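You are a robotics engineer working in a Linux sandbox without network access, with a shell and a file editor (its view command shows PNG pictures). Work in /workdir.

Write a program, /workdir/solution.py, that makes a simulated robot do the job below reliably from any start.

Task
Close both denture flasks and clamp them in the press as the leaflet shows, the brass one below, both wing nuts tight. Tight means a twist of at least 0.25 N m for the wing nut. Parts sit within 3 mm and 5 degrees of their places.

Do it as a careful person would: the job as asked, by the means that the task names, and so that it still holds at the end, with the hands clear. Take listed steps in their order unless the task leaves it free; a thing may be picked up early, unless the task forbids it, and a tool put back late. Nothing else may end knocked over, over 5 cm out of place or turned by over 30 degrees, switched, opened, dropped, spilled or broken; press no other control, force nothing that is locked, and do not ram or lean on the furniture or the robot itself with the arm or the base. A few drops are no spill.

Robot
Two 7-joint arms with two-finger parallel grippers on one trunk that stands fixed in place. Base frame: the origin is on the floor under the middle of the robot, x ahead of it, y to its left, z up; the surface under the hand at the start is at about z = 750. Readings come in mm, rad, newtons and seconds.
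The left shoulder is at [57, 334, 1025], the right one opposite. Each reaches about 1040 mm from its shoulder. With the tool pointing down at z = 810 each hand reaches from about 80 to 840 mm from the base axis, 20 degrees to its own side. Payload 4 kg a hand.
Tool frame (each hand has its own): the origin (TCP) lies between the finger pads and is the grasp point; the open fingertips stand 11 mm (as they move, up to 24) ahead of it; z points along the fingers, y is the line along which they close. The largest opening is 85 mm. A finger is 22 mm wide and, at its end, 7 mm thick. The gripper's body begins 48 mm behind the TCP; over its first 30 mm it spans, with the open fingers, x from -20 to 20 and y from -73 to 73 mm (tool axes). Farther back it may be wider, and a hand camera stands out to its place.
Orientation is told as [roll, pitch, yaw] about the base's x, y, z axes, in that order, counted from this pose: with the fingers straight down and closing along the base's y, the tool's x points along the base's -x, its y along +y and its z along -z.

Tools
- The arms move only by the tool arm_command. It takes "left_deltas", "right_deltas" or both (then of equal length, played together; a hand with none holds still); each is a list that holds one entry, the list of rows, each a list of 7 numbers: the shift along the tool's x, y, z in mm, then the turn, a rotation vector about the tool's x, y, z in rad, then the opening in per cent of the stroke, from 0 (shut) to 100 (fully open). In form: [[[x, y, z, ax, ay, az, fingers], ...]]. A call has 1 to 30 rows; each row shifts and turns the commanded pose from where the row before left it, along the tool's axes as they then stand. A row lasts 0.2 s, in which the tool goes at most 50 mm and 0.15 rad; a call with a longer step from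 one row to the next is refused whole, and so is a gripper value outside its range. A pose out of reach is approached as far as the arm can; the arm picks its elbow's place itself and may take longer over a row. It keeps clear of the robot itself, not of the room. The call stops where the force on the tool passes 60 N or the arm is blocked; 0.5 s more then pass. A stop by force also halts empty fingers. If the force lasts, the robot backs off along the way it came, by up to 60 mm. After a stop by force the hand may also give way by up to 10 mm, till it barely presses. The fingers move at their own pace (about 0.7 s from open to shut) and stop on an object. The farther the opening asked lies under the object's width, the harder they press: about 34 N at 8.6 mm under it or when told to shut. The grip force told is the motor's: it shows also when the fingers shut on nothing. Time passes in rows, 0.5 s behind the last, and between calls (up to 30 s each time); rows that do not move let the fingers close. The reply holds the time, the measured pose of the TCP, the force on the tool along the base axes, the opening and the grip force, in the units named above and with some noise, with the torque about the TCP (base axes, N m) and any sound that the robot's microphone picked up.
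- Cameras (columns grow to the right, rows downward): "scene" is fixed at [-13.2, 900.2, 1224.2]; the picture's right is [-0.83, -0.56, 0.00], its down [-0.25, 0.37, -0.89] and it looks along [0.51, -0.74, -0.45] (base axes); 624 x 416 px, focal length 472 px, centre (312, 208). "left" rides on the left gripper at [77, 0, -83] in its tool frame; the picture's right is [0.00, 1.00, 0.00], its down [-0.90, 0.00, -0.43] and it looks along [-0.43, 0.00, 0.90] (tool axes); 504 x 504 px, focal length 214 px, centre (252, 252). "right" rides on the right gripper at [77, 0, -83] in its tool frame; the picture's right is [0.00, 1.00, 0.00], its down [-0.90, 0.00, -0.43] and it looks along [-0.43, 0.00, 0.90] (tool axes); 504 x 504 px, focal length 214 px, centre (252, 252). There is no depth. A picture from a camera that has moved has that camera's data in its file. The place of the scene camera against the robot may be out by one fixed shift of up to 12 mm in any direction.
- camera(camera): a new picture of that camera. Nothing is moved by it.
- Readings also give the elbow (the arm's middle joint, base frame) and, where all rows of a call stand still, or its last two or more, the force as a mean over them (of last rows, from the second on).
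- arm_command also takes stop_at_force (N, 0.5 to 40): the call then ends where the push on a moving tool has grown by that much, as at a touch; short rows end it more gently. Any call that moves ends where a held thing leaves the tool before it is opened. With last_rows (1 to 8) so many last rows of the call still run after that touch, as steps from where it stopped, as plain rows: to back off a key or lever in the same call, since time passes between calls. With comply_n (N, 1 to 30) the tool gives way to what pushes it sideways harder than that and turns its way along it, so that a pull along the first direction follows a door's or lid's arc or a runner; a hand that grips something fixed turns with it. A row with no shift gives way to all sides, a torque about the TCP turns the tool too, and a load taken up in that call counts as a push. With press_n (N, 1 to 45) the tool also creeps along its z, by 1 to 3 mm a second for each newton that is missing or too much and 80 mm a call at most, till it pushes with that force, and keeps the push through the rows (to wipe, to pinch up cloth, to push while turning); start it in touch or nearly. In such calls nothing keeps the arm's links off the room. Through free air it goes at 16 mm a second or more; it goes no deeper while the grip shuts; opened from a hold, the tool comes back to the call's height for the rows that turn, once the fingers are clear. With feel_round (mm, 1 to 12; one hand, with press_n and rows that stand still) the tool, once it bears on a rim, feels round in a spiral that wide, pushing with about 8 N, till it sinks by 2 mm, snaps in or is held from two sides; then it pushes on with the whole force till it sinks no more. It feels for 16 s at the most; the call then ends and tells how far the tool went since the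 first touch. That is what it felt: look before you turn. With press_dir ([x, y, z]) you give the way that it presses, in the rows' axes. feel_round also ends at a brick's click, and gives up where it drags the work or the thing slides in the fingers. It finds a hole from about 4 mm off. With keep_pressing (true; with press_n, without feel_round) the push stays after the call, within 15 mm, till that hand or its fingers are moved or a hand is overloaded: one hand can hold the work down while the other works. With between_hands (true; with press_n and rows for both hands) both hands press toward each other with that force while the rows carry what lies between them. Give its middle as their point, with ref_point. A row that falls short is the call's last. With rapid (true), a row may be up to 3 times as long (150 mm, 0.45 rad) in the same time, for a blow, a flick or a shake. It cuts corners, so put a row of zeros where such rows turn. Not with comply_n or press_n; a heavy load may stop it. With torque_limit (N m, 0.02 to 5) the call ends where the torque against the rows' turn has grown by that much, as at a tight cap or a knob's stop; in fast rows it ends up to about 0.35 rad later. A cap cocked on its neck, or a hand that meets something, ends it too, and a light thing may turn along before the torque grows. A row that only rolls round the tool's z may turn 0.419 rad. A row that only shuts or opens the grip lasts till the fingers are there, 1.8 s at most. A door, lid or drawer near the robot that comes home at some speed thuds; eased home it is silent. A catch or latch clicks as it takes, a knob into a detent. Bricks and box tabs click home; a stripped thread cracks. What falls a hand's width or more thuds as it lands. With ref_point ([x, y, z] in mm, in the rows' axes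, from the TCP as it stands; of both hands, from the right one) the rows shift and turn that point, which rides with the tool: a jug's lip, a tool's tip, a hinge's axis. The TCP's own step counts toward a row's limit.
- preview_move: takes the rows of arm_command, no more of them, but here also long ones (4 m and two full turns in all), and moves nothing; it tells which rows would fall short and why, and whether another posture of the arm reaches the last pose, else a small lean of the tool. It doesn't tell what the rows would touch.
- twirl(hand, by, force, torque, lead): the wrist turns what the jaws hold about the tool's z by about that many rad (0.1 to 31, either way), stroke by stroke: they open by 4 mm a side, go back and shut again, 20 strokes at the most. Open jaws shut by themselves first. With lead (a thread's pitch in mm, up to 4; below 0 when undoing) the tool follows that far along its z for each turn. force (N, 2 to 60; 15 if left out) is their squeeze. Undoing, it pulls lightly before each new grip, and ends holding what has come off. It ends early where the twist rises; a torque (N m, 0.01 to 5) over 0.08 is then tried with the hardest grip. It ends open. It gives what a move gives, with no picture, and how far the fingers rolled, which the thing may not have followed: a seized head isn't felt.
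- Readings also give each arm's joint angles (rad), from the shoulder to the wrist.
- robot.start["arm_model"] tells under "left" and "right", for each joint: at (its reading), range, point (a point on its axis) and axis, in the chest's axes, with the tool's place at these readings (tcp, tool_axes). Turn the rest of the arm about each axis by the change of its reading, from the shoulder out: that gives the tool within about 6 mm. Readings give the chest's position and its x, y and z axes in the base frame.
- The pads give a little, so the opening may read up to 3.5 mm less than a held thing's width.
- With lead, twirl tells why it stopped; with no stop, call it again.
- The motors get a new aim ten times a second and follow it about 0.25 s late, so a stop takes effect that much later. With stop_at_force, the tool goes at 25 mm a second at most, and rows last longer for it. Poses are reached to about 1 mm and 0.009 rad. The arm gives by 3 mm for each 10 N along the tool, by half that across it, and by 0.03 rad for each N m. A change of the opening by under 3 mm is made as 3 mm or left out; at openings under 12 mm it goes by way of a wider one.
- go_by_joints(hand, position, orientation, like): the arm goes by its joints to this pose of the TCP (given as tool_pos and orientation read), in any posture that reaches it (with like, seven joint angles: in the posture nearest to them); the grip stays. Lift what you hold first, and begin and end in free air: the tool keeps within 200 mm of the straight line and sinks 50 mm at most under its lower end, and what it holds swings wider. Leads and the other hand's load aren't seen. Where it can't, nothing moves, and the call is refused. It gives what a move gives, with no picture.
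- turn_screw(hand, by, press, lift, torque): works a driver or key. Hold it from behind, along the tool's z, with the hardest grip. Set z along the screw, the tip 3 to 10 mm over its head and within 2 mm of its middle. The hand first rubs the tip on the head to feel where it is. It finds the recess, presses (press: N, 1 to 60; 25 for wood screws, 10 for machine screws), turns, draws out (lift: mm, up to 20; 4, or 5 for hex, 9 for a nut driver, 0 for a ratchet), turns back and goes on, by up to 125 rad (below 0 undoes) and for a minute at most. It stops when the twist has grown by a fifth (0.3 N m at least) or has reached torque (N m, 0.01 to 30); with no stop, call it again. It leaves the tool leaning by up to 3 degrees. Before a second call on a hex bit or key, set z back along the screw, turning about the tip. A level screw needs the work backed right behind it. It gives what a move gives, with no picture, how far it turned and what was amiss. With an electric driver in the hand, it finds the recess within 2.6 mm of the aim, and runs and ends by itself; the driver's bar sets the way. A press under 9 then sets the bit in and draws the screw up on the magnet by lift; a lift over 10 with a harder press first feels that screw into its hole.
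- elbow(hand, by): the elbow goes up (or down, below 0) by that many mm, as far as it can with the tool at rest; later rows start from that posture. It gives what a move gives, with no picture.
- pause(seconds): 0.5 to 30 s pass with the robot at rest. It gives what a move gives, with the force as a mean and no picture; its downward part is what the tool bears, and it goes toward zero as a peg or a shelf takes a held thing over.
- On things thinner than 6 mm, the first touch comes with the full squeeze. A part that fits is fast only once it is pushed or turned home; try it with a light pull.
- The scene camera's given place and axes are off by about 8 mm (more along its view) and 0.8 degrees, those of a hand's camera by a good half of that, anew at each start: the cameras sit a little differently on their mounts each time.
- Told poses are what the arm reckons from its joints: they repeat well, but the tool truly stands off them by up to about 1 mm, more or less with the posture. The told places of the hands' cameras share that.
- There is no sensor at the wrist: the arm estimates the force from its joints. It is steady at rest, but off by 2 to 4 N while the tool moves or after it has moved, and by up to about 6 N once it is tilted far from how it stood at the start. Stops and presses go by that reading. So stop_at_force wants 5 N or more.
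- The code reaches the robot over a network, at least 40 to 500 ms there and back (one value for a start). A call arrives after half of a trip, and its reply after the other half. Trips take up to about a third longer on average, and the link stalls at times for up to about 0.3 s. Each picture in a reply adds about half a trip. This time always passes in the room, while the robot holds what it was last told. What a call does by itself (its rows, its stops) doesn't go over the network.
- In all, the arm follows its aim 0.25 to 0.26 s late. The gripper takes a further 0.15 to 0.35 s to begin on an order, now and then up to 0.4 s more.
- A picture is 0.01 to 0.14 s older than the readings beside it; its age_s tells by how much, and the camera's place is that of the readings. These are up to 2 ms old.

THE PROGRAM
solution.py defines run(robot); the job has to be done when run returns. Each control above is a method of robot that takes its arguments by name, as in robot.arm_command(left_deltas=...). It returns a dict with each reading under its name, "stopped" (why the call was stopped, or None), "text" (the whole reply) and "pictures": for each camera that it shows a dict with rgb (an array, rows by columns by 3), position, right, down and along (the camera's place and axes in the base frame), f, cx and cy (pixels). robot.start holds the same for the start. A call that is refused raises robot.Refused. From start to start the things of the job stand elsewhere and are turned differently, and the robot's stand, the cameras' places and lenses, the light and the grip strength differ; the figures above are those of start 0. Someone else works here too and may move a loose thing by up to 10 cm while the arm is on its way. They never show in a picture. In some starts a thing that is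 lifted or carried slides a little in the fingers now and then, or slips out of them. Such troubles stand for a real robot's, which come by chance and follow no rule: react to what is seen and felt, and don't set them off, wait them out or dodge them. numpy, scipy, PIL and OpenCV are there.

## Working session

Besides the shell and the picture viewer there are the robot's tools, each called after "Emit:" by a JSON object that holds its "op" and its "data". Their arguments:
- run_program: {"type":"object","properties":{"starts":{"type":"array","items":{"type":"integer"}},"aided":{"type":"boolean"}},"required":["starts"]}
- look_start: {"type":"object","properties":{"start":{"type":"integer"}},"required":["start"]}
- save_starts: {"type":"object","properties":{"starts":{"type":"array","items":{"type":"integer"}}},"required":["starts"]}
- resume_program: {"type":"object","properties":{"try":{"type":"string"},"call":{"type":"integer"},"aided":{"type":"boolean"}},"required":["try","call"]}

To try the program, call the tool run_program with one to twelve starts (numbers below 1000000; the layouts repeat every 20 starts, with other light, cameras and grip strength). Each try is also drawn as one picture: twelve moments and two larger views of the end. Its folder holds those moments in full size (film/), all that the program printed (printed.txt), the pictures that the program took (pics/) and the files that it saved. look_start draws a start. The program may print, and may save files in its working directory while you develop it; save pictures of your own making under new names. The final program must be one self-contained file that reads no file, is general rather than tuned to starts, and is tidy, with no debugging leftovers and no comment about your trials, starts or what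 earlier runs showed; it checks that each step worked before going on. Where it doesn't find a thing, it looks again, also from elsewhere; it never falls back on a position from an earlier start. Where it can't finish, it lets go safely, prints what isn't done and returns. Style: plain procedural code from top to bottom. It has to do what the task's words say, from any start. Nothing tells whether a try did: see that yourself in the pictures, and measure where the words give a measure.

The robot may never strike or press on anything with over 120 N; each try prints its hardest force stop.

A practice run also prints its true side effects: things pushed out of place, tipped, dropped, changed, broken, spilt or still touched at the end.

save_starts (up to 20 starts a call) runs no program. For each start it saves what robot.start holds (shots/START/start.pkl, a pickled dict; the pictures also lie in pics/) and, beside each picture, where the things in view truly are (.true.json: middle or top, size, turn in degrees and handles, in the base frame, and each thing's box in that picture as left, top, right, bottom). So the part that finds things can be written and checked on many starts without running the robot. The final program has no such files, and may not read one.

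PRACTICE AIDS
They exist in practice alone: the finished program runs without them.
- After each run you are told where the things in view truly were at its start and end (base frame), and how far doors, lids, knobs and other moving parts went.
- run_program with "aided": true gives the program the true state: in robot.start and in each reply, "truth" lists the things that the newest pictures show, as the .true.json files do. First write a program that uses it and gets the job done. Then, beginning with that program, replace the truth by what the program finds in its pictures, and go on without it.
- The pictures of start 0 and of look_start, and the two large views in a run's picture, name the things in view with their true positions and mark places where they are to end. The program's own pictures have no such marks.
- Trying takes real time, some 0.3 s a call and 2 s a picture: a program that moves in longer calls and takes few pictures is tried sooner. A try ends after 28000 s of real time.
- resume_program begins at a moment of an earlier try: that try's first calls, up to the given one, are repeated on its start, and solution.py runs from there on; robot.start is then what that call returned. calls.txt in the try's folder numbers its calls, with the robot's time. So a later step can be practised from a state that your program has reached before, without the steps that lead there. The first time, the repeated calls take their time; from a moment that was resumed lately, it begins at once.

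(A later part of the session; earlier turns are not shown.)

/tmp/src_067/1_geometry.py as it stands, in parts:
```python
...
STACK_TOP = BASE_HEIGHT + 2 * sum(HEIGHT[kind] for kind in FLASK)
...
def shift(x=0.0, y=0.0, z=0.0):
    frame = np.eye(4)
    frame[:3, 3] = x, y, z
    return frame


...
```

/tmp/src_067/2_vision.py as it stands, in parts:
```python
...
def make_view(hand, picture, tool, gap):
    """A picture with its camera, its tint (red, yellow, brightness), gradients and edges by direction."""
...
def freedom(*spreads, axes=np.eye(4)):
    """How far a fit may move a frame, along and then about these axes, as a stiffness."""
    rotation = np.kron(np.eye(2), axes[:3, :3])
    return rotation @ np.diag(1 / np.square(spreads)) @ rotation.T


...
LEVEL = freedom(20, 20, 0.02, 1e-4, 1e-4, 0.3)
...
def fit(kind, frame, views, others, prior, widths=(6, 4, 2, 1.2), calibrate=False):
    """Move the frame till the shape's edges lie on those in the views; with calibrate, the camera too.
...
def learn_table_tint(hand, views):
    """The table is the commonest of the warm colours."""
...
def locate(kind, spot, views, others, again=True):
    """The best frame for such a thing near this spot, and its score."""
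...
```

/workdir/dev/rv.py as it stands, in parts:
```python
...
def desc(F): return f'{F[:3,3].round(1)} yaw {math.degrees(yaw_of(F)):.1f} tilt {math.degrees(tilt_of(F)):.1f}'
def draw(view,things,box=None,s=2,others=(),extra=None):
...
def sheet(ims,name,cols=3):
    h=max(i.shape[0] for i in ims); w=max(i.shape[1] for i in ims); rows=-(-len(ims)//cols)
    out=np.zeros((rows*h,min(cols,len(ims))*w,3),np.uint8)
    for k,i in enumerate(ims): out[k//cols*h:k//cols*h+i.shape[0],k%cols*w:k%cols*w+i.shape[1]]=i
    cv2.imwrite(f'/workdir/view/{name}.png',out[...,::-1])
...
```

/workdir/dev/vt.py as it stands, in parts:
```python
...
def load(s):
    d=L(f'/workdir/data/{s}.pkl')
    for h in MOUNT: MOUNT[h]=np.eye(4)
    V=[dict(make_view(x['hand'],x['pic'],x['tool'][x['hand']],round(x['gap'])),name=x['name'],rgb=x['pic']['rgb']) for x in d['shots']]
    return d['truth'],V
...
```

```bash
cd /workdir && cat src/4_looking.py
```

```text
# ---------------------------------------------------------------- looking about

SURVEY = {"left": ((520, PI / 2), (330, PI / 2), (150, PI / 2), (330, 3 * PI / 2)),
          "right": ((-330, -PI / 2), (-140, -PI / 2), (-200, -3 * PI / 2))}
SURE = {"bottom": 0.5, "ring": 0.55, "lid": 0.55, "bar": 0.5, "spring": 0.36, "nut": 0.36, "press": 0.4}


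def on_table():
    return ((GRID > STATE["table"][0] + 6) & (GRID < STATE["table"][1] - 6)).all(2)


def look_from(hand, poses):
    make_room_for(hand)
    views = []
    for pose in poses:
        travel(hand, pose)
        set_fingers(hand, OPEN)
        views.append(look(hand))
    return views


def survey(x):
    """Views of the whole table, from this far ahead."""
    return [view for hand, stations in SURVEY.items()
            for view in look_from(hand, [np.array([x, y, 1010, yaw, 0, 0]) for y, yaw in stations])]


def vantage(hand, point, height, twist, heights):
    """A clear pose from which the camera shows this point, with the wrist turned so far from its middle."""
    yaw = middle_yaw(hand, shift(*point) @ DOWN) + twist
    options = []
    for aside in offset_grid(140, 20):
        pose = np.array([*(point[:2] + 35 * unit(yaw) + aside[:2]), height, yaw, 0, 0])
        pose[2] += max(0, 26 - headroom(heights, frame_of(pose), hand_cloud(OPEN)))
        options.append((norm(aside) + 0.7 * pose[2] + 25 * strain(hand, pose), pose))
    return min(options, key=lambda option: option[0])[1]


def look_around(hand, point, height, twists):
    heights = widened(height_map(others_than(None)), 20)
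    poses = [vantage(hand, point, height, twist, heights) for twist in twists]
    if abs(poses[0][3] - AIM[hand][3]) > abs(poses[-1][3] - AIM[hand][3]):
        poses.reverse()
    return look_from(hand, poses)


def shift_press(frame):
    """Note this frame for the press, with all that sits in it. Returns the change."""
    press = STATE["press"]
    change = frame @ inv(press["frame"])
    for thing in THINGS:
        if thing is press or thing.get("done"):
            thing["frame"] = change @ thing["frame"]
    return change


def find_press():
    """Find the table and the press, and learn from the press how the cameras sit. Returns the views."""
    press = STATE["press"]
    for x in (470, 380, 540):
        views = survey(x)
        for hand in MOUNT:
            learn_table_tint(hand, [view for view in views if view["hand"] == hand])
        STATE["table"] = table_extent(views)
        for seen in detect(("press",), views, [], on_table())[:1]:
            press["frame"], scores = seen["frame"], []
            for hand in ("right", "left"):
                views += look_around(hand, press["frame"][:3, 3], 990, (-1.7, 0, 1.7))
                press["frame"], _ = fit("press", press["frame"], [view for view in views if view["hand"] == hand],
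                                        [], LEVEL, (8, 5, 3, 2, 1.2, 1), calibrate=True)
                scores += [fit("press", press["frame"], [view], [], FIXED, (1.2,))[1] for view in views[-3:]]
            if min(scores) > SURE["press"]:
                return views
            MOUNT.update(left=np.eye(4), right=np.eye(4))
    raise NotFound("the press was not found")


def find_furniture(views):
    """The leaflet stands behind the press, and a board with pegs or ridges lies on each side of it."""
    centre = STATE["press"]["frame"][:2, 3]
    for kind, aside, fittings in (("leaflet", (165, 0), []),
                                  ("board", (-60, 285), [("peg", 40, -33.5), ("peg", 100, -33.5)]),
                                  ("board", (-60, -285), [("ridge", 70, -39.5), ("ridge", 70, -109)])):
        frame, _ = locate(kind, centre + aside, views, others_than(None))
        THINGS.append(dict(kind=kind, frame=frame))
        THINGS.extend(dict(kind=fitting, frame=frame @ shift(x, y)) for fitting, x, y in fittings)


def frames_of(thing, sightings, sureness):
    return [seen["frame"] for seen in sightings if (seen["kind"], seen["colour"]) == (thing["kind"], thing["colour"])
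            and seen["score"] > sureness * SURE[thing["kind"]]]


def take_stock(views):
    """Find all parts that are not yet in the press, the large ones first."""
    loose = [thing for thing in THINGS if "place" in thing and not thing["done"]]
    for thing in loose:
        thing["frame"] = None
    for kinds in (("bar",), FLASK, ("spring",), ("nut",)):
        wanted = [thing for thing in loose if thing["kind"] in kinds]
        sightings = detect(kinds, views, others_than(None), on_table()) if wanted else []
        for thing in wanted:
            thing["guesses"] = frames_of(thing, sightings, 0.7)
            next_guess(thing)


def next_guess(thing):
    """Take the next place at which the thing may be and no other thing is."""
    taken = [middle_of(other["kind"], other["frame"]) for other in others_than(thing) if other.get("done") is False]
    free = [frame for frame in thing["guesses"]
            if all(norm(middle_of(thing["kind"], frame) - middle) > 18 for middle in taken)]
    thing["frame"], thing["guesses"] = free[0] if free else None, free[1:]


def ground_under(point):
    """The height of the table, a board or the press's base at this place."""
    grounds = [thing for thing in THINGS if thing["kind"] in ("board", "press")]
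    return point[2] - headroom(height_map(grounds), np.eye(4), [point])


def settle(thing, views):
    """Fit the thing's frame to the views; set it level if it stands flat on the ground or its seat."""
    kind, others = thing["kind"], others_than(thing)
    frame, score = fit(kind, thing["frame"], views, others, LOOSE, (2, 1.5, 1.2))
    if kind in FLASK:           # being round, it fits fairly well at a wrong turn too
        frames = [frame @ turn(z=yaw) for yaw in np.arange(1, 30) * PI / 30 - PI / 2]
        turned = match(kind, frames, np.zeros((1, 3)), views, others, LOOSE)
        frame, score = turned if turned[1] > score + 0.04 else (frame, score)
    lowest = lowest_point(kind, frame)
    support = seat_of(thing)[2, 3] if is_near_seat(thing) else ground_under(middle_of(kind, frame))
    if kind in SMALL and tilt_of(frame) > 0.7 and -8 < lowest - support < 4:
        lying = freedom(5, 5, 0.02, 0.01, 0.01, 0.2)
        frame, score = fit(kind, shift(z=support - lowest) @ frame, views, others, lying, (2, 1.2))
    elif tilt_of(frame) < 0.2 and abs(frame[2, 3] - support) < 4:
        level = fit(kind, shift(*frame[:2, 3], support) @ turn(z=yaw_of(frame)), views, others, LEVEL, (2, 1.2))
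        if tilt_of(frame) < 0.04 or level[1] > score - (0.02 if kind in FLASK else 0.08):
            frame, score = level
    thing["frame"] = frame
    return score


def seat_of(thing):
    return STATE["press"]["frame"] @ thing["place"]


def is_near_seat(thing):
    return norm(thing["frame"][:3, 3] - seat_of(thing)[:3, 3]) < 60


def see_in_press(thing, views):
    """Whether the views show the thing at its seat or, if it is a large one, anywhere on top of the stack."""
    kind, seat, others = thing["kind"], seat_of(thing), others_than(thing)
    frames = [seat @ turn(z=yaw) for yaw in np.arange(1 if kind == "spring" else 18) * PI / 18]
    frames += [shift(z=POST_HEIGHT - STACK_TOP) @ frame for frame in frames if kind == "bar"]      # on the posts' tops
    offsets = offset_grid(12 if kind in SMALL else 63, 3, (0, 4, 8))
    frame, score = match(kind, frames + [thing["frame"]], offsets, views, others, LOOSE)
    frame = face_up(kind, frame)
    if score < SURE[kind] or frame[2, 3] < seat[2, 3] - 2.5 or colour_of(kind, frame, views) != thing["colour"]:
        return False
    if kind == "lid" and not agrees_with_denture(kind, frame, views):       # that is the open ring
        return False
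    thing["frame"] = oriented(kind, frame, views, others)
    return True


def inspect(thing):
    """Look closely where the thing is thought to be, and round about. Returns views of it, or None."""
    kind, others, seat = thing["kind"], others_than(thing), seat_of(thing)[:3, 3]
    kinds = FLASK if kind in FLASK else (kind,)
    for _ in range(3):
        middle = middle_of(kind, thing["frame"])
        hand = min(SHOULDER, key=lambda side: norm(middle - SHOULDER[side]) - 100 * (side == "left"))
        may_be_on_stack = kind not in SMALL and thing["troubles"] > 0 and norm((middle - seat)[:2]) < 150
        height = max(middle[2], seat[2] + 5 if may_be_on_stack else 0, TABLE + 20) + 75
        views = look_around(hand, middle, height, (-0.7, 0.7))
        if (may_be_on_stack or is_near_seat(thing)) and see_in_press(thing, views):
            return views
        around = on_table() & (norm(GRID - middle[:2], axis=2) < 170)
        frames = (frames_of(thing, recognise(kinds, [middle[:2]], views, others), 1)
                  or frames_of(thing, detect(kinds, views, others, around), 0.8))
        if not frames:
            return None
        thing["frame"] = frames[0]
        if norm(middle_of(kind, frames[0]) - middle) < 25:
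            sure = settle(thing, views) > SURE[kind]
            return views if sure and lowest_point(kind, thing["frame"]) > TABLE - 4 else None
    return None


def fallen_frames(kind):
    """Groups of frames, from the press's, in which such a thing may have come to rest at the press or on the stack."""
    if kind in SMALL:           # on the lid or the bar, and round the base
        spots = ([spot + (0, 0, STACK_TOP - 2) for spot in offset_grid(42, 28)]
                 + [spot for spot in offset_grid(84, 28) if norm(spot) > 45])
        return [[shift(*spot) @ frame for frame in resting_frames(kind)] for spot in spots]
    spins = (0, PI / 2) if kind == "bar" else (0, -0.7, 0.7, PI / 2)
    leans = [grounded(kind, turn(x=tilt) @ turn(z=spin)) for tilt in np.arange(0.3, 1.6, 0.14) for spin in spins]
    spots = [(0, -75, 0)] + [(0, 0, STACK_TOP)] * (kind == "bar")
    return [[turn(z=side) @ shift(*spot) @ frame for frame in leans] for spot in spots
            for side in np.arange(36) * PI / 18]


def overlaps(kind, frame, others):
    """Whether such a thing at this frame would lie partly inside another."""
    points = apply(frame, SHAPES[kind]["hull"])
    return any((distance_to(SHAPES[other["kind"]]["faces"] @ inv(other["frame"]), points) < -3).mean() > 0.03
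               for other in others)


def unexplained(view, things):
    """The view without the edges that these things account for."""
    free = np.ones(view["size"][::-1], np.uint8)
    for thing in things:
        points = visible_edges(view, SHAPES[thing["kind"]], thing["frame"], things)[0]
        for pixel in project(view, apply(thing["frame"], points))[0].round().astype(int).tolist():
            cv2.circle(free, pixel, 3, 0, -1)
    return dict(view, edges=view["edges"] * free)


def inspect_press(thing):
    """Look whether the thing has fallen at the press. Returns views of it, or None."""
    kind, others, press = thing["kind"], others_than(thing), STATE["press"]["frame"]
    views = look_around("left", apply(press, (0, -60, 0)), 990, (-2.2, -1.1, 0, 1.1))
    offsets = offset_grid(*(14, 2) if kind in SMALL else (48, 4), (0, BASE_HEIGHT))
    bare = [unexplained(view, others) for view in views]
    scans = [result for group in fallen_frames(kind)
             for result in scan(kind, press @ np.array(group), offsets, bare, others)[:4]]
    frames = [frame for _, frame in sorted(scans, key=lambda result: -result[0]) if not overlaps(kind, frame, others)]
    fits = [match(kind, [frame], np.zeros((1, 3)), views, others, LOOSE) for frame in frames[:40]]
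    for frame, score in sorted(fits, key=lambda result: -result[1]):
        likely = score > 0.3 if kind in SMALL else score > 0.5 and tilt_of(frame) > 0.2
        if likely and colour_of(kind, frame, views) == thing["colour"] and not overlaps(kind, frame, others):
            thing["frame"] = frame
            settle(thing, views)
            return views
    return None


def look_again(x):
    """Survey the table anew: things may have been moved, the press too."""
    views, press = survey(x), STATE["press"]
    stack = [thing for thing in THINGS if thing.get("done")]
    frame, score = fit("press", press["frame"], views, stack, LEVEL)
    if score < SURE["press"]:
        frames = [press["frame"] @ turn(z=yaw) for yaw in np.arange(-0.9, 0.91, 0.1)]
        frame, score = match("press", frames, offset_grid(120, 4), nearest_views(views, frame[:3, 3], 4), [], LEVEL)
    if score > 0.7 * SURE["press"]:
        shift_press(frame)
    take_stock(views)
    STATE["stale"] = False


def find(thing):
    """Close views of the thing, after looking over the whole table again if need be."""
    for x in (None, 470, 380, 540):
        if x:
            look_again(x)
        thing["guesses"].append(seat_of(thing))
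        if thing["troubled_at_seat"] and thing["frame"] is not None and not is_near_seat(thing):
            thing["guesses"].insert(0, thing["frame"])      # it may have stayed there: do not take its twin for it
            thing["frame"] = seat_of(thing)
        while thing["frame"] is not None or thing["guesses"]:
            views = thing["frame"] is not None and inspect(thing)
            if views:
                return views
            next_guess(thing)
        views = thing["troubles"] and inspect_press(thing)
        if views:
            return views
    raise NotFound(f"the {thing['name']} was not found")
```

```bash
cd /workdir && sed -n 38,82p src/2_vision.py | head -60; sed -n '225,290p' runs/067_start174/calls.txt | cut -c1-110 | tr '\n' ';'; cat runs/067_start174/pics/269_left.json; grep -n "spring" src/5_planning.py src/3_motion.py
```

```text
    depth = np.maximum(local[..., 2:], 1)
    return view["centre"] + view["f"] * local[..., :2] / depth, depth


def edge_normals(view, pixels, headings):
    """The normals in the picture of edges that run along these directions."""
    direction = headings @ camera_of(view)[:3, :3]
    run = direction[:, :2] - (pixels - view["centre"]) / view["f"] * direction[:, 2:]
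    return run[:, ::-1] * (1, -1) / (norm(run, axis=1, keepdims=True) + 1e-6)


def direction_of(normals, count):
    return np.round(np.arctan2(normals[:, 1], normals[:, 0]) * count / PI).astype(int) % count


def in_picture(view, pixels):
    return (pixels > 4).all(-1) & (pixels < view["size"] - 5).all(-1)


def sample(image, pixels):
    """The image at these pixels (a table of them), 0 outside it."""
    return cv2.remap(image, pixels.astype(np.float32), None, cv2.INTER_LINEAR)


def hidden(faces, points, eye, margin):
    """Which points lie behind these prisms, grown by the margin, as seen from the eye."""
    start = faces[..., :3] @ points.T + faces[..., 3:] - margin
    change = faces[..., :3] @ (eye - points).T
    crossing = -start / np.where(np.abs(change) < 1e-9, 1e-9, change)
    enter = np.where(change <= -1e-9, crossing, 0).max(1).clip(0)
    leave = np.where(change > -1e-9, crossing, 1).min(1).clip(None, 1)
    return (enter < leave).any(0)


def visible_edges(view, shape, frame, others):
    """The shape's edge points and directions (in its own frame) that this view shows."""
    eye = camera_of(view)[:3, 3]
    own_eye = apply(inv(frame), eye)
    points, headings = [shape["points"]], [shape["headings"]]
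    for x, y, radius, low, high in shape["rounds"]:
        dx, dy = own_eye[:2] - (x, y)
        if math.hypot(dx, dy) > 1.5 * radius:
            for side in (-1, 1):
                spot = (x, y) + radius * unit(math.atan2(dy, dx) + side * math.acos(radius / math.hypot(dx, dy)))
                point, heading = along_line(np.r_[spot, low], np.r_[spot, high], shape["spacing"])
225 525.3 s camera;226 527.5 s arm_command;227 527.6 s camera;228 532.9 s arm_command;229 534.8 s go_by_joints;230 540.0 s arm_command;231 540.1 s camera;232 541.1 s arm_command;233 543.3 s arm_command;234 543.4 s camera;235 550.0 s arm_command;236 550.1 s camera;237 552.3 s arm_command;238 552.4 s camera;239 553.7 s arm_command;240 553.8 s camera;241 554.8 s arm_command;242 556.8 s arm_command;243 556.9 s camera;244 563.6 s arm_command;245 563.9 s camera;246 566.1 s arm_command;247 566.2 s camera;248 567.4 s arm_command;249 567.5 s camera;250 568.5 s arm_command;251 570.5 s arm_command;252 570.6 s camera;253 582.8 s arm_command;254 582.9 s camera;255 585.0 s arm_command;256 585.1 s camera;257 586.1 s arm_command;258 586.9 s arm_command;259 593.5 s arm_command;260 599.5 s arm_command;261 599.6 s camera;262 600.6 s arm_command;263 602.3 s arm_command;264 603.5 s arm_command;265 605.5 s arm_command;266 611.3 s arm_command;267 613.0 s arm_command;268 613.1 s camera;269 617.0 s arm_command;270 617.1 s camera;271 621.5 s arm_command;272 621.6 s camera;273 625.6 s arm_command;274 625.7 s camera;275 631.4 s arm_command;276 632.8 s go_by_joints;277 634.0 s arm_command;278 637.5 s arm_command;279 637.6 s camera;280 641.2 s arm_command;281 642.6 s arm_command;282 644.4 s arm_command;283 644.5 s camera;284 648.4 s arm_command;285 648.5 s camera;286 649.5 s arm_command;287 652.9 s arm_command;288 653.0 s camera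;289 654.8 s arm_command;290 656.8 s arm_command;{"position": [549.3, -22.5, 1084.4], "right": [-0.0742, -0.9931, -0.0913], "down": [-0.8922, 0.107, -0.4388], "along": [0.4455, 0.0489, -0.894], "f": 213.8, "cx": 252.0, "cy": 252.0, "age_s": 0.033}src/5_planning.py:44:    if kind == "spring":
src/5_planning.py:52:    if kind == "spring":
src/5_planning.py:55:    # A nut is held by its wing tips, and lightly, or it springs out.
src/5_planning.py:109:        allowed = 0.3 if kind in ("bar", "spring") else 0
src/5_planning.py:118:    count = {"bottom": 1, "spring": 12, "nut": 12}.get(thing["kind"], 2)
src/5_planning.py:136:        postures = ([turn(x=tip) for tip in (0, tilt, tilt - PI)] if kind == "spring" else
```

```bash
cd /workdir && cat src/5_planning.py
```

```text
# ---------------------------------------------------------------- choosing a grip

APPROACH = 45   # the last stretch to a grip, along the fingers
LEANS = (0, -0.3, 0.3, -0.55, 0.55)
EAR = 62        # from a flask part's middle to the end of its ear


def pinch(point, yaw, width, lean=0.0, depth=0.0, cost=0.0, slack=16, shut=0, makeshift=False):
    """A grip, with the fingertips that deep past the point. A makeshift only serves to set the thing aside."""
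    frame = shift(*point) @ turn(z=yaw) @ turn(y=lean) @ DOWN @ shift(z=depth - hand_tip(width))
    return dict(frame=frame, width=round(width), opening=round(width) + slack, cost=cost,
                pivot=(0, 0, hand_tip(width) - 4.5), makeshift=makeshift, shut=shut, by_ear=False, lean=0, after=None)


def ear_pinch(side, z, half=0.0, **details):
    """A grip across a flask part's ear, in which it can swing. The part is on the camera's side, unless half is pi."""
    return dict(pinch((0, 55.5 * side, z), side * PI / 2 + half, 18, **details), by_ear=True)


def leaning(grip, lean, makeshift):
    """The grip with the fingers leaning about their closing line, and no lower than before."""
    tip = (0, 0, hand_tip(grip["width"]))
    return dict(grip, frame=shift(z=11 * abs(math.sin(lean))) @ grip["frame"] @ about(tip, turn(y=lean)),
                cost=grip["cost"] + 7 * abs(lean), makeshift=grip["makeshift"] or makeshift)


def upright_grips(kind):
    if kind == "bottom":        # across the denture: the flask is wider than the hand opens
        ears = [ear_pinch(side, 7.6, cost=6, makeshift=True) for side in (-1, 1)]
        return ears + [pinch((3.4 * side, 2.7, 25), PI / 2 + side * 0.67 + half, 60.5, cost=16 - slack, slack=slack)
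                       for side in (-1, 1) for half in HALVES for slack in (16, 9)]
    if kind == "ring":          # between an ear's end and the inside, or else by the wall
        ears = [pinch((0, 50 * side, z), half, 24, cost=z / 10) for side in (-1, 1) for z in (4, 11) for half in HALVES]
        return ears + [pinch((*(41.5 * unit(a + PI / 2)), 11), a + half, 5, cost=5)
                       for a in (-0.55, 0.55, PI - 0.55, PI + 0.55) for half in HALVES]
    if kind == "lid":
        return [ear_pinch(side, z, cost=z - slack / 20, slack=slack)
                for side in (-1, 1) for z in (0.6, 2.5) for slack in (16, 10)]
    if kind == "bar":
        return [pinch((x, 0, z), half, 40, cost=abs(x) / 5 + z / 4, makeshift=z > 8 or abs(x) > 10)
                for x in (0, -10, 10, -22, 22) for z in (1.5, 4, 8.5, 9.3) for half in HALVES]
    if kind == "spring":
        return [pinch((0, 0, z), yaw, 20.5, cost=z / 8) for z in (6, 10) for yaw in np.arange(12) * PI / 6]
    return [pinch((0, 0, z), askew + half, 21, cost=z / 8 + 3 * abs(askew), makeshift=askew != 0)
            for z in (4.5, 8) for askew in (0, -0.45, 0.45) for half in HALVES]     # the hub, beside the wings


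def lying_grips(kind, roll):
    """Grips that close level. The fingers slant, so that the thing can be stood up."""
    if kind == "spring":
        return [pinch((0, 0, 11), PI / 2 + half, 20.5, side * lean, depth, cost=-depth / 4, makeshift=lean > 1)
                for half in HALVES for side in (-1, 1) for lean in (0.7, 0.8, 0.9, 1.2, 1.5) for depth in (0, 3, 6)]
    # A nut is held by its wing tips, and lightly, or it springs out.
    return [pinch((0, 0, 17), roll + PI / 2 + half, 49, side * lean, depth, cost=-depth, shut=45, makeshift=True)
            for half in HALVES for side in (-1, 1) for lean in (1.1, 1.3, 1.55, 1.9, 2.05) for depth in (4, 5.5, 7)]


def endwise_grips(kind, frame):
    """Grips on a lying thing's two ends, which serve to get it out of a corner."""
    point = np.r_[apply(frame, (0, 0, 9))[:2], lowest_point(kind, frame) + 2]
    grips = [leaning(pinch(point, math.atan2(-frame[0, 2], frame[1, 2]) + half, 21, cost=8, slack=22), lean, True)
             for half in HALVES for lean in LEANS]
    return [dict(grip, frame=inv(frame) @ grip["frame"]) for grip in grips]


def turning_grips(kind, slants):
    """Grips on a part that lies upside down or stands on an ear.

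    The light, slanting ones lay it the right way up, and name the grip that they then become.
    The plain ones only take it to where there is room for that.
    """
    grips, z = [], HEIGHT[kind] / 2 - 4.4
    for side, higher in itertools.product((-1, 1), (0, 2)):
        grip, after = ear_pinch(side, z + higher, makeshift=True), dict(ear_pinch(side, z, PI), lean=-0.8)
        grips += [dict(grip, frame=grip["frame"] @ about(grip["pivot"], turn(y=slant)), shut=14, after=after,
                       cost=higher / 4 - 15 * min(slant, 0.8)) for slant in slants]
        grips += [leaning(grip, lean, True) for lean in LEANS]
    return [dict(grip, frame=flipped(kind, np.eye(4)) @ grip["frame"]) for grip in grips]


def is_on_edge(thing):
    """Whether a flask part stands on an ear, or the bar on its narrow side."""
    return thing["kind"] not in SMALL and abs(thing["frame"][2, 1]) > 0.7


def is_lying(thing):
    return thing["kind"] in SMALL and tilt_of(thing["frame"]) > 0.7


def roll_of(frame):
    """The turn about a lying thing's own axis that brings its x level."""
    return math.atan2(-frame[2, 0], frame[2, 1])


def ways_to_hold(thing):
    """The thing's frame, and any other that describes it as well, each with its grips."""
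    kind, frame = thing["kind"], thing["frame"]
    if is_on_edge(thing) and kind == "bar":
        grips = [leaning(pinch((0, -6, z), half, 12), lean, True) for z in (2, 8) for half in HALVES for lean in LEANS]
        return [(frame @ turn(z=PI * (frame[2, 1] < 0)), dict(grip, frame=inv(SIDEWAYS) @ grip["frame"]))
                for grip in grips]
    if is_on_edge(thing):
        return [(frame, grip) for grip in turning_grips(kind, np.arange(1, 2.5, 0.2))]
    if is_upside_down(kind, frame):
        return [(frame, grip) for grip in turning_grips(kind, (0.8, 0.6))]
    if not is_lying(thing):
        allowed = 0.3 if kind in ("bar", "spring") else 0
        return [(frame, leaning(grip, lean, abs(lean) > allowed)) for grip in upright_grips(kind) for lean in LEANS]
    roll = roll_of(frame)
    frames = [frame] if kind == "nut" else [frame @ turn(z=roll) @ about((0, 0, 11), turn(x=half)) for half in HALVES]
    return [(frame, grip) for frame in frames for grip in lying_grips(kind, roll) + endwise_grips(kind, frame)]


def seats_for(thing):
    """The frames in the press at which the thing sits right."""
    count = {"bottom": 1, "spring": 12, "nut": 12}.get(thing["kind"], 2)
    return [(seat_of(thing) @ turn(z=2 * PI * index / count), 0) for index in range(count)]


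def free_spots(thing):
    """Frames on clear, flat ground in easy reach, where the thing can be set down and taken anew; with costs."""
    kind, seat = thing["kind"], seat_of(thing)
    heights, spots = height_map(others_than(thing)), []
    for level in (TABLE, TABLE + 8):
        room = CELL * cv2.distanceTransform(np.uint8((abs(heights - level) < 1) & on_table()), cv2.DIST_L2, 5)
        clear = room[::15, ::15] > SHAPES[kind]["radius"] + (40 if kind in SMALL else 12)
        spots += [(x, y, level) for x, y in GRID[::15, ::15][clear]]
    easy = np.array([430, np.clip(thing["frame"][1, 3], 0, 200), TABLE])
    postures = [np.eye(4)] + [turn(z=PI / 2) @ turn(y=PI)] * is_upside_down(kind, thing["frame"])
    if is_on_edge(thing) and kind == "bar":     # from this slant it sinks flat
        postures = [turn(x=0.95)]
    if is_lying(thing):         # stood up if that can be done, else laid down; a nut rights itself from a slant
        tilt, roll = tilt_of(thing["frame"]), roll_of(thing["frame"])
        postures = ([turn(x=tip) for tip in (0, tilt, tilt - PI)] if kind == "spring" else
                    [turn(x=tip) @ turn(z=-roll) for tip in (-0.5, -0.3, 0.3, 0.5, 1.5, tilt)])
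    return [(shift(*spot) @ turn(z=yaw_of(seat) + yaw) @ shift(z=-lowest_point(kind, posture)) @ posture,
             norm(spot - easy) / 100 + abs(yaw) / 3 + 4 * tilt_of(posture))
            for spot in sorted(spots, key=lambda spot: norm(spot - easy))[:8]
            for yaw in np.arange(-3, 5) * PI / 4 for posture in postures]


def swung(frame, grip, angle, inset=0.0):
    """The tool's frame while a part at this frame stands on its far ear, swung up by the angle in the fingers."""
    pivot, share = apply(grip["frame"], grip["pivot"]), min(1, angle / 0.8)
    side, up = np.sign(pivot[1]), np.sign(frame[2, 2])
    swing = turn(x=side * up * angle)
    return (frame @ shift(y=side * inset * share) @ about((0, -side * EAR, (1 - up) * pivot[2]), swing)
            @ about(pivot, inv(swing)) @ grip["frame"] @ about(grip["pivot"], turn(y=grip["lean"] * share)))


def awkwardness(hand, frame, grip, opening, maps, limit=99):
    """The cost of having the hand at this grip on a thing at this frame; infinite if over the limit or impossible."""
    there = frame @ grip["frame"]
    stations = [(there, grip["width"]), (there, opening), (there @ shift(z=-APPROACH), opening)]
    pose, backed = pose_of(hand, there), pose_of(hand, stations[2][0])
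    cost = max(strain(hand, raised(pose, APPROACH + 12)), strain(hand, raised(backed, 12)))
    cost += strain(hand, pose) + 2 * norm(pose[4:])
    if grip["by_ear"]:
        stations += [(swung(frame, grip, angle), grip["width"]) for angle in (0.4, 0.8)]
        cost += min(strain(hand, raised(pose_of(hand, swung(frame, grip, 1.3)), 30)), 30 if grip["lean"] else 5)
    for station, gap in stations:
        if cost > limit or headroom(maps[0], station, hand_cloud(gap)) < 0.2:
            return math.inf
        cost += 0.7 * sum(headroom(heights, station, hand_cloud(gap)) < 0.2 for heights in maps[1:])
    return cost


def choose(thing, seats, makeshift):
    """The best hand, the thing's frame, a grip and one of the seats to take it to; None if there is no way."""
    kind, heights = thing["kind"], height_map(others_than(thing))
    maps, options = [widened(heights, margin) for margin in (2, 6, 12)], []
    for hand in SHOULDER:
        for frame, grip in ways_to_hold(thing):
            if grip["makeshift"] and not makeshift:
                continue
            cost = grip["cost"] + awkwardness(hand, frame, grip, grip["opening"], maps)
            cost += sum((hand == used) + 2 * (norm(grip["frame"] - tried) < 1) for used, tried in thing["tried"])
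            options += [(cost + extra, hand, frame, grip, seat) for seat, extra in seats if cost < math.inf]
    best, least = None, math.inf
    for cost, hand, frame, grip, seat in sorted(options, key=lambda option: option[0]):
        if cost >= least:
            break
        last = grip["after"] or grip
        cost += awkwardness(hand, seat, last, grip["width"] + 8, maps, min(least - cost, 99))
        start, goal = pose_of(hand, frame @ grip["frame"]), pose_of(hand, seat @ last["frame"])
        cost += 0.1 * abs(goal[3] - start[3])
        if cost < least and best_route(hand, raised(start, 25), raised(goal, clearance(kind, seat)), maps[1],
                                       np.r_[hand_cloud(grip["width"]), load_of(kind, inv(last["frame"]))], 5):
            best, least = (hand, frame, grip, seat), cost
    return best


def choose_push(thing):
    """The best hand to push the thing out of a corner with shut fingers, its frame behind the thing, and the way."""
    kind, frame, others, cloud = thing["kind"], thing["frame"], others_than(thing), hand_cloud(0)
    hull, middle = apply(frame, SHAPES[kind]["hull"]), middle_of(kind, frame)
    around, everything = widened(height_map(others), 2), widened(height_map(others + [thing]), 2)
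    best, least = None, math.inf
    for heading in np.c_[unit(np.arange(16) * PI / 8), np.zeros(16)]:
        steps, end = [shift(*heading * length) for length in (10, 30, 50, 70)], (middle + 70 * heading)[:2]
        near_edge = min(*(end - STATE["table"][0]), *(STATE["table"][1] - end)) < SHAPES[kind]["radius"] + 30
        if near_edge or any(overlaps(kind, step @ frame, others) for step in steps):
            continue
        behind = middle - heading * (((middle - hull) @ heading).max() + 16)
        gain = norm(end - STATE["press"]["frame"][:2, 3]) / 20
        for yaw, lean in itertools.product(np.arange(8) * PI / 4, (0, 0.3, 0.55)):
            start = pinch(behind, yaw, 0, lean)["frame"]
            rise = 2 - min(headroom(everything, start, cloud), *(headroom(around, s @ start, cloud) for s in steps))
            start = shift(z=max(rise, -8)) @ start
            for hand in SHOULDER if middle[2] + rise < hull[:, 2].max() - 6 else ():
                poses = [raised(pose_of(hand, start), APPROACH), pose_of(hand, steps[-1] @ start)]
                cost = sum(strain(hand, pose) for pose in poses) + 2 * lean + max(rise, 0) / 2 - gain
                if cost < least:
                    best, least = (hand, start, steps[-1]), cost
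    return best


def load_of(kind, held):
    return apply(held, SHAPES[kind]["hull"])


def swinging_load(kind, grip, swings):
    frames = [about(grip["pivot"], turn(y=-swing)) @ inv(grip["frame"]) for swing in swings]
    return np.concatenate([load_of(kind, held) for held in frames])


def clearance(kind, seat):
    """How far above this seat the thing is held before it is lowered."""
    on_posts = kind not in FLASK and seat[2, 3] > TABLE + 50
    return TABLE + POST_HEIGHT + 11 - seat[2, 3] if on_posts else 28
```

```bash
cd /workdir && cat >> dev/rv.py <<'E'
NOM=np.eye(4); NOM[:3,:3]=np.array([[0,1,0],[-0.9015,0,-0.4328],[-0.4328,0,0.9015]]).T; NOM[:3,3]=(77,0,-83)
def VQ(run,n,gap=85):
    f=glob.glob(f'/workdir/runs/{run}/pics/{n:03d}_[lr]*.png')[0]; hand=f.split('_')[-1][:-4]
    pic=json.load(open(f[:-3]+'json')); pic['rgb']=cv2.imread(f)[...,::-1].copy()
    given=np.eye(4); given[:3]=np.array([pic[k] for k in ("right","down","along","position")],float).T
    return dict(make_view(hand,pic,given@inv(NOM),gap),rgb=pic['rgb'],n=n)
E
cat > /tmp/a.py <<'E'
exec(open('/workdir/dev/rv.py').read())
run='067_start174'
vs=[VQ(run,n) for n in (6,9,11,14,44,47,49)]
learn_table_tint('left',vs[:4])
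fr,s=locate('press',np.array([583,55.]),vs[-3:],[])
fr,s=fit('press',fr,vs,[],LEVEL,(8,5,3,2,1.2,1),calibrate=True); print(desc(fr),s)
P=fr
lid=P@shift(z=STACK_TOP-10); bar=P@shift(z=STACK_TOP)
for n in (234,241,257,260,262,265,269,272,274,276,278,282,284,286,288,291,293,295,308,311,313,315):
    v=VQ(run,n,20 if n<305 else 85)
    B=dict(kind='bar',frame=bar)
    b,sb=fit('bar',bar,[v],[],freedom(2,2,2,.03,.03,.03),(4,3,2,1.2))
    l,sl=fit('lid',lid,[v],[B],freedom(10,10,1,.02,.02,.2),(6,4,2,1.2))
    print(n,'tool',v['tool'][:3,3].round(0),v['tool'][:3,2].round(2),'| bar',desc(inv(bar)@b),round(sb,2),'| lid',desc(inv(lid)@l),round(sl,2))
ims=[]
for n in (241,257,262,265,269,272,274,276,284,293,295,308):
    v=VQ(run,n,20 if n<305 else 85)
    ims.append(draw(v,[('press',P),('lid',lid),('bar',bar)],s=1)[130:430,:400])
sheet([cv2.resize(i,None,fx=1.3,fy=1.3) for i in ims],'a',3)
E
python3 /tmp/a.py
```

```text
[583.   53.2 750. ] yaw -89.9 tilt 0.0 0.7818470544176623
234 tool [586. 121. 978.] [ 0. -0. -1.] | bar [-0.3  1.2  0.5] yaw -0.1 tilt 0.2 0.72 | lid [-0.2  0.7 -0.2] yaw 0.2 tilt 0.1 0.81
241 tool [582. 119. 974.] [ 0. -0. -1.] | bar [-0.3  1.   0.2] yaw -0.1 tilt 0.1 0.66 | lid [-0.4  0.6 -0.3] yaw 0.2 tilt 0.2 0.79
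257 tool [568. -11. 974.] [ 0.79 -0.03 -0.62] | bar [-1.5  0.5 -0.1] yaw 0.2 tilt 1.6 0.58 | lid [-1.6 -0.3 -0. ] yaw 0.3 tilt 0.4 0.64
260 tool [568. -12. 959.] [ 0.79 -0.03 -0.62] | bar [-2.1  0.6 -0.1] yaw -0.1 tilt 1.4 0.59 | lid [-2.  -0.3 -0.1] yaw 0.2 tilt 0.4 0.61
262 tool [561. -16. 958.] [ 0.79 -0.03 -0.61] | bar [ 1.9  0.8 -0.4] yaw 0.4 tilt 2.7 0.55 | lid [-2.1 -0.5 -0. ] yaw -0.1 tilt 0.4 0.55
265 tool [560. -12. 967.] [ 0.79 -0.02 -0.62] | bar [-1.   1.1 -0.5] yaw 0.2 tilt 2.0 0.55 | lid [-2.1 -0.1 -0. ] yaw 0.0 tilt 0.4 0.57
269 tool [568. -14. 973.] [ 0.79 -0.   -0.62] | bar [-2.2  0.5 -0.2] yaw -0.0 tilt 1.5 0.58 | lid [-1.6 -0.3  0. ] yaw 0.4 tilt 0.3 0.59
272 tool [569. -13. 959.] [ 0.79  0.   -0.61] | bar [-2.   0.6  0.1] yaw 0.0 tilt 1.5 0.59 | lid [-1.8 -0.1  0. ] yaw 0.2 tilt 0.3 0.57
274 tool [563. -19. 958.] [ 0.79 -0.   -0.61] | bar [ 1.9  1.  -0.9] yaw 0.3 tilt 3.0 0.6 | lid [-1.6 -0.2  0. ] yaw -0.1 tilt 0.3 0.57
276 tool [563. -17. 967.] [ 0.78  0.   -0.62] | bar [-0.8  0.6  0.6] yaw 0.3 tilt 2.2 0.57 | lid [-1.9 -0.1  0. ] yaw -0.0 tilt 0.4 0.58
278 tool [568. -12. 966.] [ 0.78 -0.   -0.62] | bar [-2.5  1.  -0.6] yaw -0.1 tilt 1.3 0.55 | lid [-1.8  0.1 -0. ] yaw 0.3 tilt 0.1 0.58
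282 tool [569. -12. 959.] [ 0.78  0.   -0.62] | bar [-2.   0.6 -0.2] yaw -0.0 tilt 1.2 0.56 | lid [-1.5 -0.2  0. ] yaw 0.3 tilt 0.3 0.58
284 tool [561. -16. 958.] [ 0.79 -0.01 -0.62] | bar [-1.1  0.4  0.5] yaw 0.2 tilt 1.7 0.56 | lid [-1.6 -0.2  0. ] yaw -0.0 tilt 0.4 0.57
286 tool [562. -12. 967.] [ 0.78  0.   -0.62] | bar [-0.9  0.6  0.6] yaw 0.1 tilt 1.4 0.53 | lid [-1.8  0.1  0. ] yaw -0.0 tilt 0.3 0.57
288 tool [569.  -9. 968.] [ 0.78 -0.   -0.63] | bar [ 0.2  1.1 -1.9] yaw -0.7 tilt 2.1 0.56 | lid [-1.4 -0.3  0.1] yaw 0.5 tilt 0.3 0.58
291 tool [569. -10. 960.] [ 0.79 -0.   -0.62] | bar [-2.   0.6 -0.2] yaw -0.0 tilt 1.1 0.55 | lid [-1.7 -0.1 -0. ] yaw 0.3 tilt 0.3 0.58
293 tool [560. -16. 958.] [ 0.8  0.  -0.6] | bar [-0.6  1.3 -1.6] yaw -0.3 tilt 2.4 0.57 | lid [-1.8 -0.3 -0. ] yaw -0.1 tilt 0.4 0.51
295 tool [559. -14. 968.] [ 0.79  0.01 -0.61] | bar [ 0.4  1.4 -1.4] yaw -0.2 tilt 2.9 0.55 | lid [-2.2 -0.1 -0. ] yaw -0.2 tilt 0.3 0.58
308 tool [577.  25. 996.] [ 0.05  0.   -1.  ] | bar [-1.   0.5  4.1] yaw 0.0 tilt 0.9 0.67 | lid [ 3.5 11.5 -0.3] yaw 8.9 tilt 0.3 0.22
311 tool [544.  -0. 992.] [ 0.04 -0.   -1.  ] | bar [-1.7  0.4  4.3] yaw -0.0 tilt 2.8 0.72 | lid [-15.1   8.2   2.4] yaw -13.0 tilt 2.6 0.62
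313 tool [411.  12. 845.] [ 0.03 -0.   -1.  ] | bar [0. 0. 0.] yaw 0.0 tilt 0.0 0.0 | lid [-0.  0. -0.] yaw 0.0 tilt 0.0 0.0
315 tool [433.  31. 846.] [ 0.01 -0.   -1.  ] | bar [0. 0. 0.] yaw 0.0 tilt 0.0 0.0 | lid [-0.  0. -0.] yaw 0.0 tilt 0.0 0.0
```

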